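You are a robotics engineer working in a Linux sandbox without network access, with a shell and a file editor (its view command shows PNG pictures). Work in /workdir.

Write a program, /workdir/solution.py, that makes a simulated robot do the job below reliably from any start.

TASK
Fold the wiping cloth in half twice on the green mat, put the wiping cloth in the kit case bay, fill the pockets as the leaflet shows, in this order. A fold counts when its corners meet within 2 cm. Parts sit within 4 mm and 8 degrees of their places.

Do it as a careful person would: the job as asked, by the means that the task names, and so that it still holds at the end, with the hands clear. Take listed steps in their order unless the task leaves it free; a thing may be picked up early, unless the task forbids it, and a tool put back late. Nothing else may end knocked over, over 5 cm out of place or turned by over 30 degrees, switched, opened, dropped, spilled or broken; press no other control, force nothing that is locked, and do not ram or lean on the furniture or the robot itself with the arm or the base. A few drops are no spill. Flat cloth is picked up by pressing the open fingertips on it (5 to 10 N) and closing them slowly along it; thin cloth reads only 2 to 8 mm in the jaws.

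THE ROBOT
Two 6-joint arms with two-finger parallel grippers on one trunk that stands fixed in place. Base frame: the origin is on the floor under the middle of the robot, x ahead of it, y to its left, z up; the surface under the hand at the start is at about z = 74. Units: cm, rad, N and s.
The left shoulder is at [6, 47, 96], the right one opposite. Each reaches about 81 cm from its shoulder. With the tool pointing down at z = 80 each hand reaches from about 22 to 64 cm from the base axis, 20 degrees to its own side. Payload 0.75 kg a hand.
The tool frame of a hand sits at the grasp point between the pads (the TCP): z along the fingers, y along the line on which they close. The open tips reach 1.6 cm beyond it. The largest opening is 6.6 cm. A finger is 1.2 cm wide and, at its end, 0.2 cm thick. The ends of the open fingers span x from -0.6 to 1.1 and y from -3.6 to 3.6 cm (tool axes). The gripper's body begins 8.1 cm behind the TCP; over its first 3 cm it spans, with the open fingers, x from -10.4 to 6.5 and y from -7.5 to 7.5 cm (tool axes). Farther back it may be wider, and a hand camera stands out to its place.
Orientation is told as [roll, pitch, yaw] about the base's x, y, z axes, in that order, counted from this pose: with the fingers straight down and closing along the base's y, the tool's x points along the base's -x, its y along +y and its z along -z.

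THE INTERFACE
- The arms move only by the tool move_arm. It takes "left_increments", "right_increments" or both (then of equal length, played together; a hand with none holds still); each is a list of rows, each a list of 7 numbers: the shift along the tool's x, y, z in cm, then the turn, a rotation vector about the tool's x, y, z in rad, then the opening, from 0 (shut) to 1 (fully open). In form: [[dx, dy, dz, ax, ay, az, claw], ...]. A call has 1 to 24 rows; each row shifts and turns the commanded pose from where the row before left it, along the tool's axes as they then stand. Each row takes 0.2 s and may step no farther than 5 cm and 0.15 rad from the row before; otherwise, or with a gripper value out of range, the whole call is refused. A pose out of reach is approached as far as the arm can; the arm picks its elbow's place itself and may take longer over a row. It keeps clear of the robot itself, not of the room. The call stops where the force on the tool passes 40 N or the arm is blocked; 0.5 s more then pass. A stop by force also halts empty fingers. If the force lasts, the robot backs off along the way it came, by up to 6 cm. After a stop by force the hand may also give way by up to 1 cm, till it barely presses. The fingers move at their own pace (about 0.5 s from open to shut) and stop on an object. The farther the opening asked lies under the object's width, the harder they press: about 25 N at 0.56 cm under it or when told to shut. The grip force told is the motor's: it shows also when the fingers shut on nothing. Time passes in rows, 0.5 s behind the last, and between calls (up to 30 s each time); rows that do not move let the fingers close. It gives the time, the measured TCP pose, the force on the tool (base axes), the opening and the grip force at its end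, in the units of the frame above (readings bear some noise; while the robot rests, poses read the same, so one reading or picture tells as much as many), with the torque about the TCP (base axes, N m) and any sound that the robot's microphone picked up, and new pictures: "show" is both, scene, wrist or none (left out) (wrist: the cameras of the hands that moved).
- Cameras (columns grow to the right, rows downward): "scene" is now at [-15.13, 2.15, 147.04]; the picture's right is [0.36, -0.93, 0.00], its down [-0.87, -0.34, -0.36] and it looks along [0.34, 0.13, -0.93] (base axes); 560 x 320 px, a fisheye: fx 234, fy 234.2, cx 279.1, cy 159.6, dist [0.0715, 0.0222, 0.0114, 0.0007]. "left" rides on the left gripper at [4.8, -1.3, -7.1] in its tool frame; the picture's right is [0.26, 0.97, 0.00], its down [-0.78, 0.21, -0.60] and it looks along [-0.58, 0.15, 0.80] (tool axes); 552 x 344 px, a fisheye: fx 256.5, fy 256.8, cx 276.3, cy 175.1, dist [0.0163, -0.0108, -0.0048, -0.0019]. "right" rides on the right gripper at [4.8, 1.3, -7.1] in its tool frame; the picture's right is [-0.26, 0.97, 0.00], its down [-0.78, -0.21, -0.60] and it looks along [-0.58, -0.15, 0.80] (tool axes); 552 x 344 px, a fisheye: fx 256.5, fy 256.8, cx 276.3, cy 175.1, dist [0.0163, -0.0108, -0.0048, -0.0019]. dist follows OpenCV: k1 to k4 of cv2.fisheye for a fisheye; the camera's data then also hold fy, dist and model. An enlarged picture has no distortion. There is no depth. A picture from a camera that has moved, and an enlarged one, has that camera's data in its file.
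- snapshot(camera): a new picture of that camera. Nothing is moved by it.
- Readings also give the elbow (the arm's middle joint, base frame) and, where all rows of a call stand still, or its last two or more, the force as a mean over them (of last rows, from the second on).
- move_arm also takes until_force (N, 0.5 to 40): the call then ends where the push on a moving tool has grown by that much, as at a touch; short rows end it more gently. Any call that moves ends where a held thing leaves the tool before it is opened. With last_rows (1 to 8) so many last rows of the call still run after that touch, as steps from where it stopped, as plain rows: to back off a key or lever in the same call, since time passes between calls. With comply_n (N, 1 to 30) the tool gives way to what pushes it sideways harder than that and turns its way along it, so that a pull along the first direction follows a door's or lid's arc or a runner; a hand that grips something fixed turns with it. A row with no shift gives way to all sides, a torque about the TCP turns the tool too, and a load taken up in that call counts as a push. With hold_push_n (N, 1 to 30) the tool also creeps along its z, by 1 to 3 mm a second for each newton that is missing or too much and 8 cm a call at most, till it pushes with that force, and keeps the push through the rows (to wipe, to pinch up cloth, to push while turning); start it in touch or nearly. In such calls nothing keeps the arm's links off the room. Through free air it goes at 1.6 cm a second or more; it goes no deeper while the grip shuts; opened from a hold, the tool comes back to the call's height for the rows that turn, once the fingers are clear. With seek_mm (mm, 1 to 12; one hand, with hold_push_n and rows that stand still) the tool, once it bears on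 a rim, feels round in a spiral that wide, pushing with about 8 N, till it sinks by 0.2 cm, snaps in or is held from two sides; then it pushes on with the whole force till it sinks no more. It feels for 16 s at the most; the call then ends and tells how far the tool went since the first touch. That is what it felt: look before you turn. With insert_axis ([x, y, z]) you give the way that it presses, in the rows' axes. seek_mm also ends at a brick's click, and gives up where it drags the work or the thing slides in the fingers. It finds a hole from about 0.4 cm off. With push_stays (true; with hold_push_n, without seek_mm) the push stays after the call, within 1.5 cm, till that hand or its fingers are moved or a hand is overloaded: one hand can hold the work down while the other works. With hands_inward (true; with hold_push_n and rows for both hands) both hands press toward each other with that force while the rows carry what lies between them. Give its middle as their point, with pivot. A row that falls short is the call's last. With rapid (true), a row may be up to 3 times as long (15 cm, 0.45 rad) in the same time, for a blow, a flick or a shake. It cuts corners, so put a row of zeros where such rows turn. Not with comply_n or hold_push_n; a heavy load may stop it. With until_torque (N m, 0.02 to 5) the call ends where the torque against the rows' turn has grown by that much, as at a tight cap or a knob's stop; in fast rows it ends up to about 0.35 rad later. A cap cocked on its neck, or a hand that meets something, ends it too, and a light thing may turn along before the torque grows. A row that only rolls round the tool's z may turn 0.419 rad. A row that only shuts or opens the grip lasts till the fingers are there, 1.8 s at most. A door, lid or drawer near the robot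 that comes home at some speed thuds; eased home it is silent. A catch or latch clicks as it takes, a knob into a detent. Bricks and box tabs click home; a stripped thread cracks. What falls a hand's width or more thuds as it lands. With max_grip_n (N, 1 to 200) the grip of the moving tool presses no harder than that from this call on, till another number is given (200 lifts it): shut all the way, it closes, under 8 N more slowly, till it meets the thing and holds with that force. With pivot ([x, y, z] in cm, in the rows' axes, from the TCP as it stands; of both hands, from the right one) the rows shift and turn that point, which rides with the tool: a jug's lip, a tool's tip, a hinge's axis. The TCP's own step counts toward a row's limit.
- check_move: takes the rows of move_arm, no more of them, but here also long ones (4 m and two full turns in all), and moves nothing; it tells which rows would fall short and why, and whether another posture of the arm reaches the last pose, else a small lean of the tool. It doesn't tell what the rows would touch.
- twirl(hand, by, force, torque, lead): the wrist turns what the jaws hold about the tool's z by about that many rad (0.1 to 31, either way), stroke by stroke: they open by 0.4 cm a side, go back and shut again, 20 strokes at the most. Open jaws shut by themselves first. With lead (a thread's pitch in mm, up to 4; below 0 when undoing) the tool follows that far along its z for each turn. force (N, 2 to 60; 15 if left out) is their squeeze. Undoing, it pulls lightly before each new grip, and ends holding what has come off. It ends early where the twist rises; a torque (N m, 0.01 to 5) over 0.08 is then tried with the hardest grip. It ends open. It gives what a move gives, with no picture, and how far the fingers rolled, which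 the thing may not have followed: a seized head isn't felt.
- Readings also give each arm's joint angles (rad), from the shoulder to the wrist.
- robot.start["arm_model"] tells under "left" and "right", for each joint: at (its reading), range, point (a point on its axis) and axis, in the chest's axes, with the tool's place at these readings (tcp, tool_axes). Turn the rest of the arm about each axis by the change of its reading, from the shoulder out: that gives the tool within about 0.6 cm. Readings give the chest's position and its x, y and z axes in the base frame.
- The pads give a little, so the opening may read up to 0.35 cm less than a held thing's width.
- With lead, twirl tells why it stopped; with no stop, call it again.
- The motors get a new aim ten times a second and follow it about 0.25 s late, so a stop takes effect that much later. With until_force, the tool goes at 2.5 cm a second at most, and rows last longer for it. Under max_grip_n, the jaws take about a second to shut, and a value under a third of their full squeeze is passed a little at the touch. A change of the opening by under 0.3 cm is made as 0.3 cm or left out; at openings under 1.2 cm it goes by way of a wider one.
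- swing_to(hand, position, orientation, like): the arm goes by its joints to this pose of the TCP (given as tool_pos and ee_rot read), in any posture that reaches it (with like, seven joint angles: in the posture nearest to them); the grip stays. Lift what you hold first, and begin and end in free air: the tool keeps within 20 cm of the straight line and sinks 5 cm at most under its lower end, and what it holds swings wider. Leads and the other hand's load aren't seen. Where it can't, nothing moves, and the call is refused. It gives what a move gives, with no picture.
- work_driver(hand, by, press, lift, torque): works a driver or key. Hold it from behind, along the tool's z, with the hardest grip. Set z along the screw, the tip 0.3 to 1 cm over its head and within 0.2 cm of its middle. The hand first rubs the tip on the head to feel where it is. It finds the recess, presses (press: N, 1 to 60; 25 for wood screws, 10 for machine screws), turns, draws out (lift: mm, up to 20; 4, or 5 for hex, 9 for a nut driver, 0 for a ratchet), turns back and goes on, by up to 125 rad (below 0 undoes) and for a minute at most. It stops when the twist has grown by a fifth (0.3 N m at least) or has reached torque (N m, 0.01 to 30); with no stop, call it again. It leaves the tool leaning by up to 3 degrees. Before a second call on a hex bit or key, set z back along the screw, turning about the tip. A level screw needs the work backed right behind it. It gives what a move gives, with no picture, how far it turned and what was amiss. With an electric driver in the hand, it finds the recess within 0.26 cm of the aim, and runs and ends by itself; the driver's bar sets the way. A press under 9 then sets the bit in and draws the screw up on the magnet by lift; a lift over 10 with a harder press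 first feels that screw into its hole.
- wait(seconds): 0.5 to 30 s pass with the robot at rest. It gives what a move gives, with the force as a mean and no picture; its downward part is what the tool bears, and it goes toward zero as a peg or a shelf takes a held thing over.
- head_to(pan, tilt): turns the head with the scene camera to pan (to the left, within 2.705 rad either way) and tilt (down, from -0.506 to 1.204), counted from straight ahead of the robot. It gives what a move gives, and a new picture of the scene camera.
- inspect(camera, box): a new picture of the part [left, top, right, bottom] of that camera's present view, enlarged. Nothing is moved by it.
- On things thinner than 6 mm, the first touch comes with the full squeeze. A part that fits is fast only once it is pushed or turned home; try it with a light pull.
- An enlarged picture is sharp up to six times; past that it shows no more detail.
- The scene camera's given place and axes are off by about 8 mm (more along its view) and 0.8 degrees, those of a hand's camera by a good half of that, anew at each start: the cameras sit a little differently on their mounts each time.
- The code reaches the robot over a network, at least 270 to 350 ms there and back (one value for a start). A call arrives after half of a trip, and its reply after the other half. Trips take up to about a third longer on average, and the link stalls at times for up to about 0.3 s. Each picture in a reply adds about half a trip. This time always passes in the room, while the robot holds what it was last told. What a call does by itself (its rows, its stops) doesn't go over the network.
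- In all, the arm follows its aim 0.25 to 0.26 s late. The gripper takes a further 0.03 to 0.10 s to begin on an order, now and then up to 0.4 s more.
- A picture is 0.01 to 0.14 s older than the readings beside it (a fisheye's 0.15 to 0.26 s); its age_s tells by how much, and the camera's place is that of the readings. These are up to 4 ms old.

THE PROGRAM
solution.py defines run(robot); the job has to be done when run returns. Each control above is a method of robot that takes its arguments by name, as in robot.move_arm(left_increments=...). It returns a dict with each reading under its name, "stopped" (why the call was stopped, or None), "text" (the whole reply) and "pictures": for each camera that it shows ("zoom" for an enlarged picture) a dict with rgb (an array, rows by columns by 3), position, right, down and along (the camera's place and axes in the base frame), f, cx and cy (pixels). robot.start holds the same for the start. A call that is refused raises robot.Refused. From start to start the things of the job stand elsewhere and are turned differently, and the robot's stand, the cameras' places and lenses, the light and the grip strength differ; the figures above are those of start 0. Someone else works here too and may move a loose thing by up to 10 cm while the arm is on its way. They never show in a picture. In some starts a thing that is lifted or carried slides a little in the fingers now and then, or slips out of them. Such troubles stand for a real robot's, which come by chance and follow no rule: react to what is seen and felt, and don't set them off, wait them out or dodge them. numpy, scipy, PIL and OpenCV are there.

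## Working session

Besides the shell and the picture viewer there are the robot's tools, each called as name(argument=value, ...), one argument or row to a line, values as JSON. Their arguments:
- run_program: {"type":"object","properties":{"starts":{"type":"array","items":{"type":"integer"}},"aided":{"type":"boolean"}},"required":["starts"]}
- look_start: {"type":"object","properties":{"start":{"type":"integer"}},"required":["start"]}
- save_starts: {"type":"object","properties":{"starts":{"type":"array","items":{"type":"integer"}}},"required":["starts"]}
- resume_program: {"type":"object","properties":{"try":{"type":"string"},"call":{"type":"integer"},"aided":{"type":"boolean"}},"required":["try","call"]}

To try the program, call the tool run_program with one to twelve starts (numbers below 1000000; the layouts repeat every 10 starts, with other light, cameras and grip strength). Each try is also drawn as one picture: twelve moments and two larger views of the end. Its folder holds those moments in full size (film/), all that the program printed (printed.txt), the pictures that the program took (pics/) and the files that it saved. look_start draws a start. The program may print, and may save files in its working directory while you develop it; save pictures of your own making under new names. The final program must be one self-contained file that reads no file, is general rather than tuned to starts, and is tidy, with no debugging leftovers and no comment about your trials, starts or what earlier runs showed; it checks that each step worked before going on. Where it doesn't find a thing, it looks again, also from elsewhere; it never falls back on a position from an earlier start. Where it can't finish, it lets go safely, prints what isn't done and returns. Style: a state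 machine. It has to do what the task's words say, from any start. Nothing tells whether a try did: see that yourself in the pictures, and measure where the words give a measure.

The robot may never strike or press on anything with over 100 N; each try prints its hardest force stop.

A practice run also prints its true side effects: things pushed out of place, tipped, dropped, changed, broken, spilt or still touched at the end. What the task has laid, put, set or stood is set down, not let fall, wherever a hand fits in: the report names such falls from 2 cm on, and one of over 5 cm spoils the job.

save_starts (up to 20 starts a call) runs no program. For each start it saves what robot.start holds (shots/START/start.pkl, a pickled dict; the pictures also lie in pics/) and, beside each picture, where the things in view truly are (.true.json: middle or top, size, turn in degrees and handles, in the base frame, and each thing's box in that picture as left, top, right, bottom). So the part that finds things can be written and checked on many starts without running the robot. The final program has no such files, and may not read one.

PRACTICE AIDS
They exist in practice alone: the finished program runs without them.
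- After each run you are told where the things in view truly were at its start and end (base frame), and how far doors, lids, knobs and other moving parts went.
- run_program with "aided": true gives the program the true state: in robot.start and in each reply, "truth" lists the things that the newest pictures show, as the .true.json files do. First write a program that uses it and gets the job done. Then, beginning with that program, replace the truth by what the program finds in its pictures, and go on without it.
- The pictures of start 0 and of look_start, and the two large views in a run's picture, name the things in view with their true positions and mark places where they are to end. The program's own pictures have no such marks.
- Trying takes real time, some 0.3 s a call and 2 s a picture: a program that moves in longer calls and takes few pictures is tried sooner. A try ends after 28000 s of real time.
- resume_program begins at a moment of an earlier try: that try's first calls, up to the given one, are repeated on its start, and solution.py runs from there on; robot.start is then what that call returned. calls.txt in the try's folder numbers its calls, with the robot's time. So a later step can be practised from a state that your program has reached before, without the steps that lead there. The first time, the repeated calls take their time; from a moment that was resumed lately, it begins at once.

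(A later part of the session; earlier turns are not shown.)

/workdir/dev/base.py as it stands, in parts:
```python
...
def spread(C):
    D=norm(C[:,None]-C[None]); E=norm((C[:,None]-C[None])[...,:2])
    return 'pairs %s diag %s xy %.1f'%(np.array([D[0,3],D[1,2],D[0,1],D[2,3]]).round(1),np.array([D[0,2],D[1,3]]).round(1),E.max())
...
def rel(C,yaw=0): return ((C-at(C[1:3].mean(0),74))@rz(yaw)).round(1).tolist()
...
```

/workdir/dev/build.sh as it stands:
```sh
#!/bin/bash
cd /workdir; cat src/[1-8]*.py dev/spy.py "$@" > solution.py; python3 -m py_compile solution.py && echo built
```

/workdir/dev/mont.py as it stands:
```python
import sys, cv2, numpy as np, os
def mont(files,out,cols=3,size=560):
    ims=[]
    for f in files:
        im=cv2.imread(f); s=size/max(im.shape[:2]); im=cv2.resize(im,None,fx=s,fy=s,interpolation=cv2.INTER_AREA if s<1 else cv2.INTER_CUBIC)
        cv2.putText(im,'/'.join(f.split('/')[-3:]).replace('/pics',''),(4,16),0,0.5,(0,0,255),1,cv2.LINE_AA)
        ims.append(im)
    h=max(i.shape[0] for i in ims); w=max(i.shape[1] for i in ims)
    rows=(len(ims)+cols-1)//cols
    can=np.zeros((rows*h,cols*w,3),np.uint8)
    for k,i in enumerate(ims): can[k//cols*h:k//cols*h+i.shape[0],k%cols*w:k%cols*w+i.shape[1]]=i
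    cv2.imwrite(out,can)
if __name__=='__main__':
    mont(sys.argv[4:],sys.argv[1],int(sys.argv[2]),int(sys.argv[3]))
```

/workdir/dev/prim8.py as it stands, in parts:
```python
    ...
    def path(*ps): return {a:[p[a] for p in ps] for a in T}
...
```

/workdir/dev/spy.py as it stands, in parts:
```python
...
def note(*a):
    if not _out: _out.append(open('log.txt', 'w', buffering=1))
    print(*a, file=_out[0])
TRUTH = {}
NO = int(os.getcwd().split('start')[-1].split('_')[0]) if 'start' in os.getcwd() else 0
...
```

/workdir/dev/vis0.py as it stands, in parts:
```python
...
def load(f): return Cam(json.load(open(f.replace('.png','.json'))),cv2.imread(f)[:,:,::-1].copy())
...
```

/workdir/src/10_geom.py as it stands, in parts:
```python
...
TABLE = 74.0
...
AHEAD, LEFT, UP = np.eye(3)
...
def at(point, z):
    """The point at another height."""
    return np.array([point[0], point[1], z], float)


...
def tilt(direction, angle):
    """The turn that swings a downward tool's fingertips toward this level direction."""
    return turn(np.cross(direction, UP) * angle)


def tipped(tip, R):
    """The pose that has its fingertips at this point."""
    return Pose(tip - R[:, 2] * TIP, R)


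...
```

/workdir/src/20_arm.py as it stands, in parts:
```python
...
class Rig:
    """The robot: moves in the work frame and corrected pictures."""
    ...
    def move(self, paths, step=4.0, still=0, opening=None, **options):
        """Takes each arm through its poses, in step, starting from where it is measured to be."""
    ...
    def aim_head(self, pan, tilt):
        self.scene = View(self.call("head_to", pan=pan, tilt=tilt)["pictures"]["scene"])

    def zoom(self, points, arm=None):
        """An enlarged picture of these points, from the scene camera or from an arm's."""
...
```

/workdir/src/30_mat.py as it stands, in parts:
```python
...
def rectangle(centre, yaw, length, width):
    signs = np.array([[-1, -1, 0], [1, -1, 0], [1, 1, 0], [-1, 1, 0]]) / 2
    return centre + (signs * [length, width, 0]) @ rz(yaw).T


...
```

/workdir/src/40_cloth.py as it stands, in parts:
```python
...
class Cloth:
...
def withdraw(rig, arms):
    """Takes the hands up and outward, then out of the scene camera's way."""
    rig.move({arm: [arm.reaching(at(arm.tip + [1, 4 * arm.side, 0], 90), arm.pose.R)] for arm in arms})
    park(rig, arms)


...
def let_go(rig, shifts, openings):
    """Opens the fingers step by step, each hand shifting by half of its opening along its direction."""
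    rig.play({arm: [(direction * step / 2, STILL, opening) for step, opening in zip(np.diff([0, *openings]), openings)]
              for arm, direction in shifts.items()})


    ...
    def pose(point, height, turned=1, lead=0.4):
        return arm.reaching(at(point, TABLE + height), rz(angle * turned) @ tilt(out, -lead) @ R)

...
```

```bash
cd /workdir; cat > dev/res.py <<'E'
RUNNO=int(os.getcwd().split('/')[-1][:3]) if 'start' in os.getcwd() else 0
def resume(robot,run):
    d='/workdir/runs/'+run+'/'; now=robot.start; robot.start=pickle.load(open(d+'start.pkl','rb')); rig=Rig(robot)
    mat,rig.scene_error,E=pickle.load(open(d+'cal.pkl','rb')); pickle.dump((mat,rig.scene_error,E),open('cal.pkl','wb')); pickle.dump(robot.start,open('start.pkl','wb'))
    rig.aim_head(0,.8)
    for a,(e,r) in zip(rig.arms,E): a.error,a.rise,a.aim,a.opening=e,r,a.read.R,a.gap if a.squeeze<1 else 0.
    return rig,mat
E
cat > dev/g1.py <<'E'
def main(robot):
    rig,mat=resume(robot,'024_start%d'%NO); v=(RUNNO-25)%3; note('VAR',v); H=rig.arms
    T={a:a.tip for a in H}; R={a:a.pose.R for a in H}; c=T[rig.right]+[4,6,0]
    def go(*st,**o): rig.move({a:[tipped(at(T[a]-AHEAD*(f+.4),TABLE+h),tilt(AHEAD,l-.27)@R[a]) for f,h,l in st] for a in H},**o)
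    def see(tag):
        rig.zoom(rectangle(at(c,75),0,28,28)); C=np.array(TRUTH['wiping cloth']['own_corners']); note('##',len(rig.robot.log),tag,(C-at(T[rig.right],74)).round(1).tolist(),'tip',rig.right.tip-at(T[rig.right],74),rig.right.gap); return C
    lead=[.05,0,-.2][v]
    go((0,2.6,lead),step=.7,still=1); go((0,1.8,lead),step=.5,still=1); see('land')
    let_go(rig,{a:AHEAD for a in H},[(1.5,1.5),(1.5,2.8,4,4.5,4.5),(1.5,2.1,2.1)][v]); see('open')
    if v==1:
        go((-2.2,1.3,0),step=.5,still=1); go((3.5,1.3,0),step=.7,still=1); see('swept'); go((4,9,0),step=1)
    else: go((1.2,5,lead),(1.8,10,lead),step=1)
    withdraw(rig,H); C=see('fold2'); note('MISS2',rel(C),spread(C))
E
dev/build.sh dev/base.py dev/res.py dev/g1.py
```

```text
built
```

resume_program(
  try="024_start503",
  call=63,
  aided=true,
)

```text
start 503: the program ran to its end; ended at 145 s after 10 calls; force stops 0; side effects: none; picture: runs/025_start503/film.png
truly, at the start (base frame, cm): wiping cloth middle [39.8, 6.1, 74.1], its own corners [[24.3, 23.9, 74.1], [22.4, -8.4, 74.1], [54.5, -10.9, 74.1], [56.5, 21.3, 74.1]], 100% lying open; green mat top [43.5, 5.0, 74.0], turned -90.0 degrees; kit case bay top [40.2, -36.2, 74.4], turned -89.0 degrees; kit case middle [46.1, -36.2, 76.0], turned -89.0 degrees; air duster can middle [51.9, 37.9, 78.8], turned -20.0 degrees; swab tube middle [30.0, 34.2, 78.2], turned 108.0 degrees; solvent bottle middle [65.4, 30.3, 78.2], turned 106.0 degrees; grease stick middle [59.5, 32.1, 77.7], turned -95.0 degrees; wipes box middle [35.9, 50.6, 76.9], turned -119.0 degrees; ferrule cleaner middle [23.8, 36.1, 78.0], turned 35.0 degrees; eye loupe middle [42.4, 40.3, 76.5], turned 45.0 degrees; dust cap pot middle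 [68.0, 43.3, 76.5], turned 7.0 degrees
truly, at the end (base frame, cm): wiping cloth middle [29.9, 5.9, 75.0], its own corners [[29.4, 4.8, 74.6], [32.3, -8.7, 74.1], [31.8, -9.4, 74.2], [31.2, 4.3, 75.4]], 29% lying open; green mat top [43.5, 5.0, 74.0], turned -90.0 degrees; kit case bay top [40.2, -36.2, 74.4], turned -89.0 degrees; kit case middle [46.1, -36.2, 76.0], turned -89.0 degrees; air duster can middle [51.9, 37.9, 78.8], turned -20.0 degrees; swab tube middle [30.0, 34.2, 78.2], turned 108.0 degrees; solvent bottle middle [65.4, 30.3, 78.2], turned 106.0 degrees; grease stick middle [59.5, 32.1, 77.7], turned -95.0 degrees; wipes box middle [35.9, 50.6, 76.9], turned -119.0 degrees; ferrule cleaner middle [23.8, 36.1, 78.0], turned 35.0 degrees; eye loupe middle [42.4, 40.3, 76.5], turned 45.0 degrees; dust cap pot middle [68.0, 43.3, 76.5], turned 7.0 degrees; black coax plug middle [37.7, -51.6, 74.7], turned 86.0 degrees; yellow coax plug middle [45.3, -51.6, 74.7], turned -93.0 degrees; black coax jumper middle [29.1, -54.0, 74.3]; black coax plug middle [37.7, -56.4, 74.7], turned 85.0 degrees
```

resume_program(
  try="024_start503",
  call=63,
  aided=true,
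)

```text
start 503: the program ran to its end; ended at 150 s after 13 calls; force stops 0; side effects: none; picture: runs/026_start503/film.png
truly, at the start (base frame, cm): wiping cloth middle [39.8, 6.1, 74.1], its own corners [[24.3, 23.9, 74.1], [22.4, -8.4, 74.1], [54.5, -10.9, 74.1], [56.5, 21.3, 74.1]], 100% lying open; green mat top [43.5, 5.0, 74.0], turned -90.0 degrees; kit case bay top [40.2, -36.2, 74.4], turned -89.0 degrees; kit case middle [46.1, -36.2, 76.0], turned -89.0 degrees; air duster can middle [51.9, 37.9, 78.8], turned -20.0 degrees; swab tube middle [30.0, 34.2, 78.2], turned 108.0 degrees; solvent bottle middle [65.4, 30.3, 78.2], turned 106.0 degrees; grease stick middle [59.5, 32.1, 77.7], turned -95.0 degrees; wipes box middle [35.9, 50.6, 76.9], turned -119.0 degrees; ferrule cleaner middle [23.8, 36.1, 78.0], turned 35.0 degrees; eye loupe middle [42.4, 40.3, 76.5], turned 45.0 degrees; dust cap pot middle [68.0, 43.3, 76.5], turned 7.0 degrees
truly, at the end (base frame, cm): wiping cloth middle [28.3, -3.2, 74.7], its own corners [[28.8, -10.6, 75.0], [22.8, -12.1, 74.1], [22.0, -12.2, 74.2], [29.2, -10.3, 76.7]], 26% lying open; green mat top [43.5, 5.0, 74.0], turned -90.0 degrees; kit case bay top [40.2, -36.2, 74.4], turned -89.0 degrees; kit case middle [46.1, -36.2, 76.0], turned -89.0 degrees; air duster can middle [51.9, 37.9, 78.8], turned -20.0 degrees; swab tube middle [30.0, 34.2, 78.2], turned 108.0 degrees; solvent bottle middle [65.4, 30.3, 78.2], turned 106.0 degrees; grease stick middle [59.5, 32.1, 77.7], turned -95.0 degrees; wipes box middle [35.9, 50.6, 76.9], turned -119.0 degrees; ferrule cleaner middle [23.8, 36.1, 78.0], turned 35.0 degrees; eye loupe middle [42.4, 40.3, 76.5], turned 45.0 degrees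; dust cap pot middle [68.0, 43.3, 76.5], turned 7.0 degrees; black coax plug middle [37.7, -51.6, 74.7], turned 86.0 degrees; yellow coax plug middle [45.3, -51.6, 74.7], turned -93.0 degrees; black coax jumper middle [29.1, -54.0, 74.3]; black coax plug middle [37.7, -56.4, 74.7], turned 85.0 degrees
```

resume_program(
  try="024_start503",
  call=63,
  aided=true,
)

```text
start 503: the program ran to its end; ended at 146 s after 10 calls; force stops 0; side effects: none; picture: runs/027_start503/film.png
truly, at the start (base frame, cm): wiping cloth middle [39.8, 6.1, 74.1], its own corners [[24.3, 23.9, 74.1], [22.4, -8.4, 74.1], [54.5, -10.9, 74.1], [56.5, 21.3, 74.1]], 100% lying open; green mat top [43.5, 5.0, 74.0], turned -90.0 degrees; kit case bay top [40.2, -36.2, 74.4], turned -89.0 degrees; kit case middle [46.1, -36.2, 76.0], turned -89.0 degrees; air duster can middle [51.9, 37.9, 78.8], turned -20.0 degrees; swab tube middle [30.0, 34.2, 78.2], turned 108.0 degrees; solvent bottle middle [65.4, 30.3, 78.2], turned 106.0 degrees; grease stick middle [59.5, 32.1, 77.7], turned -95.0 degrees; wipes box middle [35.9, 50.6, 76.9], turned -119.0 degrees; ferrule cleaner middle [23.8, 36.1, 78.0], turned 35.0 degrees; eye loupe middle [42.4, 40.3, 76.5], turned 45.0 degrees; dust cap pot middle [68.0, 43.3, 76.5], turned 7.0 degrees
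truly, at the end (base frame, cm): wiping cloth middle [32.2, -2.9, 74.7], its own corners [[32.9, -10.2, 75.1], [27.4, -12.0, 74.1], [26.6, -12.2, 74.2], [31.4, -10.6, 76.7]], 26% lying open; green mat top [43.5, 5.0, 74.0], turned -90.0 degrees; kit case bay top [40.2, -36.2, 74.4], turned -89.0 degrees; kit case middle [46.1, -36.2, 76.0], turned -89.0 degrees; air duster can middle [51.9, 37.9, 78.8], turned -20.0 degrees; swab tube middle [30.0, 34.2, 78.2], turned 108.0 degrees; solvent bottle middle [65.4, 30.3, 78.2], turned 106.0 degrees; grease stick middle [59.5, 32.1, 77.7], turned -95.0 degrees; wipes box middle [35.9, 50.6, 76.9], turned -119.0 degrees; ferrule cleaner middle [23.8, 36.1, 78.0], turned 35.0 degrees; eye loupe middle [42.4, 40.3, 76.5], turned 45.0 degrees; dust cap pot middle [68.0, 43.3, 76.5], turned 7.0 degrees; black coax plug middle [37.7, -51.6, 74.7], turned 86.0 degrees; yellow coax plug middle [45.3, -51.6, 74.7], turned -93.0 degrees; black coax jumper middle [29.1, -54.0, 74.3]; black coax plug middle [37.7, -56.4, 74.7], turned 85.0 degrees
```

```bash
cd /workdir; for d in runs/025_* runs/026_* runs/027_*; do cat $d/log.txt; done
```

```text
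VAR 0
## 4 land [[0.5, -1.8, 2.4], [-2.0, -3.9, 0.1], [-2.7, -4.2, 0.2], [-0.1, -1.1, 5.2]] tip [-0.52  0.19  2.01] 0.27
## 6 open [[1.8, -1.8, 2.1], [-2.1, -3.7, 0.1], [-2.9, -3.9, 0.2], [1.1, -1.7, 5.1]] tip [ 0.27 -0.02  1.7 ] 1.47
## 10 fold2 [[-1.2, 13.2, 0.6], [1.7, -0.3, 0.1], [1.2, -1.0, 0.2], [0.6, 12.7, 1.4]] tip [  3.75 -24.24  23.17] 1.47
MISS2 [[-2.6, 13.8, 0.6], [0.2, 0.4, 0.1], [-0.2, -0.3, 0.2], [-0.8, 13.4, 1.4]] pairs [ 2.   0.9 13.8 13.8] diag [14.4 13.1] xy 14.4
wall 36.64963912963867
VAR 1
## 4 land [[0.6, -1.7, 2.5], [-2.4, -3.9, 0.1], [-3.2, -4.1, 0.2], [0.3, -1.1, 5.3]] tip [-0.41  0.22  2.07] 0.27
## 6 open [[3.2, -1.9, 1.0], [-2.6, -3.3, 0.1], [-3.4, -3.5, 0.2], [3.8, -1.5, 2.7]] tip [1.78 0.02 1.71] 4.47
## 9 swept [[-1.5, -2.3, 1.0], [-7.2, -3.5, 0.1], [-8.0, -3.7, 0.2], [-1.4, -1.8, 3.0]] tip [-3.36 -0.1   0.84] 4.44
## 13 fold2 [[-1.8, -2.2, 1.0], [-7.8, -3.7, 0.1], [-8.6, -3.8, 0.2], [-1.4, -1.9, 2.7]] tip [  3.61 -24.19  23.18] 4.47
MISS2 [[6.4, 1.5, 1.0], [0.4, 0.0, 0.1], [-0.4, -0.1, 0.2], [6.8, 1.8, 2.7]] pairs [1.8 0.8 6.2 7.9] diag [7.  7.1] xy 7.4
wall 48.02325129508972
VAR 2
## 4 land [[0.7, -1.8, 2.1], [-3.2, -3.8, 0.1], [-3.9, -4.0, 0.1], [1.2, -1.2, 5.0]] tip [-0.39  0.13  1.94] 0.3
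## 6 open [[2.8, -1.9, 1.1], [-3.1, -3.6, 0.1], [-3.9, -3.7, 0.2], [3.0, -1.9, 3.6]] tip [ 0.59 -0.04  1.7 ] 2.07
## 10 fold2 [[2.3, -1.8, 1.1], [-3.2, -3.6, 0.1], [-4.0, -3.8, 0.2], [0.8, -2.2, 2.7]] tip [  3.8  -24.31  23.35] 2.07
MISS2 [[5.9, 1.9, 1.1], [0.4, 0.1, 0.1], [-0.4, -0.1, 0.2], [4.4, 1.5, 2.7]] pairs [2.2 0.8 5.9 5.6] diag [6.7 5. ] xy 6.6
wall 45.980074405670166
```

```bash
cd /workdir; python3 dev/mont.py 2>&1 | head -3; python3 - <<'E'
import sys,glob; sys.path.insert(0,'/workdir/dev'); from mont import mont
F=[]
for r in ('026','027'): F+=sorted(glob.glob('/workdir/runs/%s_*/pics/*zoom.png'%r))[-(4 if r=='026' else 3):]
mont(F,'/workdir/view/a.png',4,480)
E
```

```text
Traceback (most recent call last):
  File "/workdir/dev/mont.py", line 14, in <module>
    mont(sys.argv[4:],sys.argv[1],int(sys.argv[2]),int(sys.argv[3]))
```

View /workdir/view/a.png

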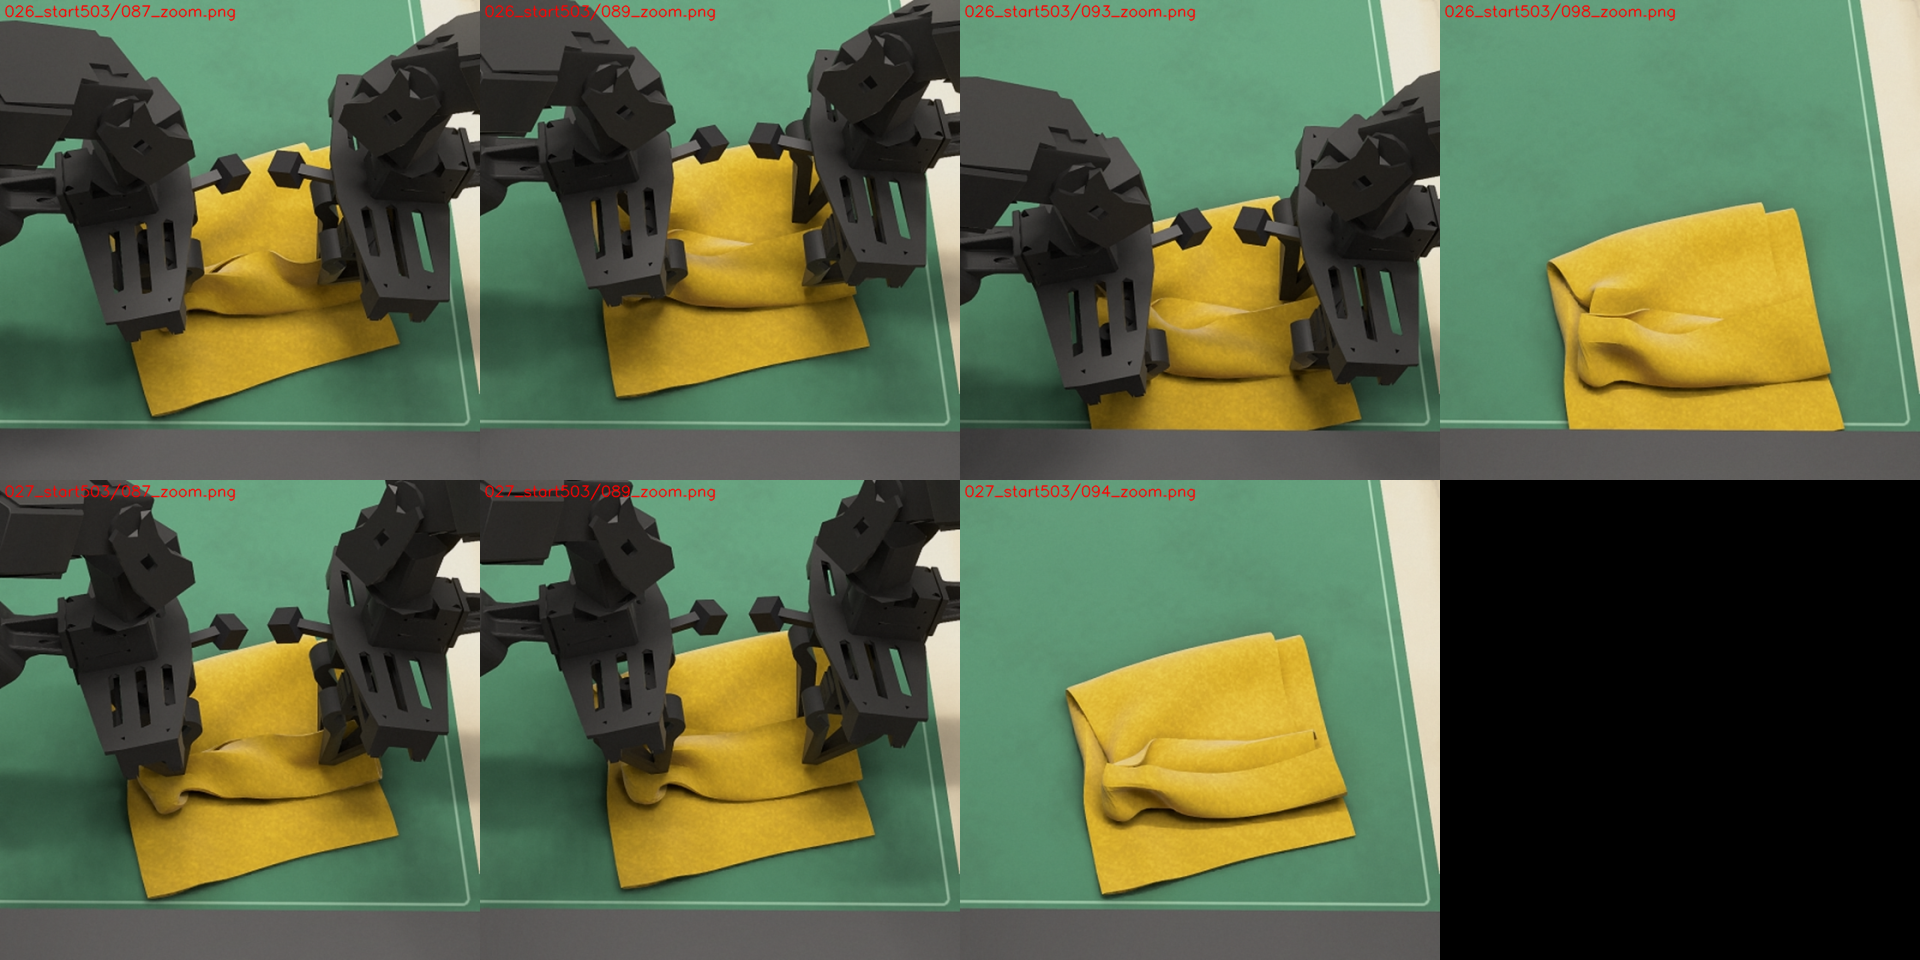

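```bash
cd /workdir; cat runs/014_start731/log.txt | cut -c1-170 | tail -32; python3 - <<'E'
import sys,glob; sys.path.insert(0,'/workdir/dev'); from mont import mont
F=[]
for r in ('731','600','625'):
    z=sorted(glob.glob('/workdir/runs/014_start%s/pics/*zoom.png'%r)); print(len(z)); F+=z[-9:-3]
mont(F,'/workdir/view/a.png',6,320)
E
```

```text
## 44 fold1 [[51.0, 17.9, 74.3], [27.5, -2.8, 74.2], [25.1, -0.7, 74.1], [50.5, 19.3, 74.1]] 0.55 75.8 [ 1.5  3.2 31.3 31.9 31.9 32.3]
MISS1 [[2.0, 15.6], [2.6, -15.7], [-0.6, -16.2], [0.6, 16.1]]
edges -1.6000000000000085 14.699999999999932 -0.6000000000000121
51 press l [29.16 -3.08 76.14] tilt [ 22.1 -21.2] F [-3.8  7.4  8.8] Tx 0.20 gap 5.13 0.1
51 press r [ 35.51 -10.95  76.18] tilt [-1.9  9.5] F [-1.7 -1.4  6.4] Tx 0.04 gap 5.07 0.1
   off [array([ 0.16, -0.15,  0.37]), array([0.19, 0.26, 0.38])]
52 shut l [31.09 -2.54 76.1 ] tilt [ 22.2 -22.2] F [-1.5 -3.1  9.9] Tx -0.13 gap 0.65 13.9
52 shut r [37.31 -9.15 76.11] tilt [-2.1  9.8] F [-3.3 -3.  10. ] Tx -0.00 gap 0.31 25.9
   depth [3.6  4.63]
53 LIFT l [31.24 -1.42 77.31] tilt [ 18.3 -20.8] F [ 1.1 -4.4 -2.4] Tx 0.07 gap 0.65 13.4
53 LIFT r [36.74 -9.46 78.09] tilt [-7.   5.4] F [-4.1 -0.6 -0.9] Tx -0.12 gap 0.27 26.0
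55 hang l [ 27.28   4.74 108.86] tilt [  0.1 -30.8] F [ 3.1 -4.2  1.6] Tx -0.09 gap 0.51 26.3
55 hang r [ 27.61  -3.99 109.33] tilt [2.1 7.7] F [3.9 8.1 3.1] Tx 0.07 gap 0.27 25.9
## 56 hang2 [[27.2, 8.9, 78.3], [26.7, 7.2, 107.7], [25.4, 8.2, 107.0], [27.0, 8.4, 77.3]] 0.06 110.0 [ 1.1  1.8 28.8 29.5 29.7 30.4]
## 59 half2 [[28.4, 8.5, 74.3], [47.1, 7.3, 87.2], [45.8, 8.2, 86.6], [29.2, 6.8, 74.1]] 0.31 89.7 [ 1.7  1.9 20.8 21.3 22.2 22.7]
64 laid l [32.83  6.75 77.16] tilt [  4.  -29.9] F [ 1.7 -1.3  1.5] Tx 0.14 gap 0.51 26.5
64 laid r [34.67 -1.79 77.82] tilt [-0.9  8.6] F [ 4.2  5.9 -2.4] Tx 0.07 gap 0.27 26.4
   err [array([ 0.13, -0.06,  0.  ]), array([0.06, 0.14, 0.44])]
## 65 laid2 [[24.6, 7.2, 74.4], [31.8, 9.0, 75.9], [30.6, 10.0, 75.1], [26.6, 5.7, 74.1]] 0.26 78.5 [1.8 2.5 6.  6.4 6.7 7.6]
## 69 fold2 [[22.9, 8.0, 74.5], [28.6, 9.5, 74.3], [28.4, 11.0, 74.1], [24.7, 6.3, 74.1]] 0.27 78.1 [1.5 2.5 5.  5.9 6.  6.3]
MISS2 [[-5.8, 7.0], [0.1, 7.7], [0.1, 9.3], [-4.2, 5.1]]
VAR3 1
75 press r [34.27 -3.61 76.48] tilt [ 0.  10.2] F [-1.3 -0.2 10.1] Tx 0.30 gap 5.51 0.1
   off [array([0.12, 0.11, 0.46])]
76 shut r [34.63 -0.99 76.23] tilt [ 0.3 10.4] F [-3.5 -7.6 10.3] Tx -0.07 gap 0.78 24.4
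   depth 4.70
77 LIFT r [33.87  3.76 93.72] tilt [9.1 3.8] F [ 1.9  3.3 -0.6] Tx 0.08 gap 0.31 25.8
## 78 hang3 [[28.8, 1.1, 75.8], [30.1, 6.4, 79.1], [30.4, 6.5, 76.8], [28.0, 1.8, 77.7]] 0.1 94.5 [2.2 2.3 5.2 5.4 5.7 6.4]
80 laid r [ 40.11 -38.76  79.07] tilt [ 9.8 22.3] F [1.5 1.  2.5] Tx 0.03 gap 0.31 26.0
## 81 laid3 [[39.1, -31.0, 74.5], [39.5, -25.9, 75.6], [40.6, -24.3, 74.5], [37.0, -26.3, 74.6]] 0.24 79.6 [2.2 2.7 4.1 5.1 5.2 6.9]
## 85 bay [[39.1, -31.1, 74.5], [39.6, -25.7, 75.5], [40.5, -24.0, 74.6], [37.0, -26.3, 74.6]] 0.26 78.5 [2.1 2.8 4.2 5.2 5.5 7.2]
wall 454.633553981781
18
17
17
```

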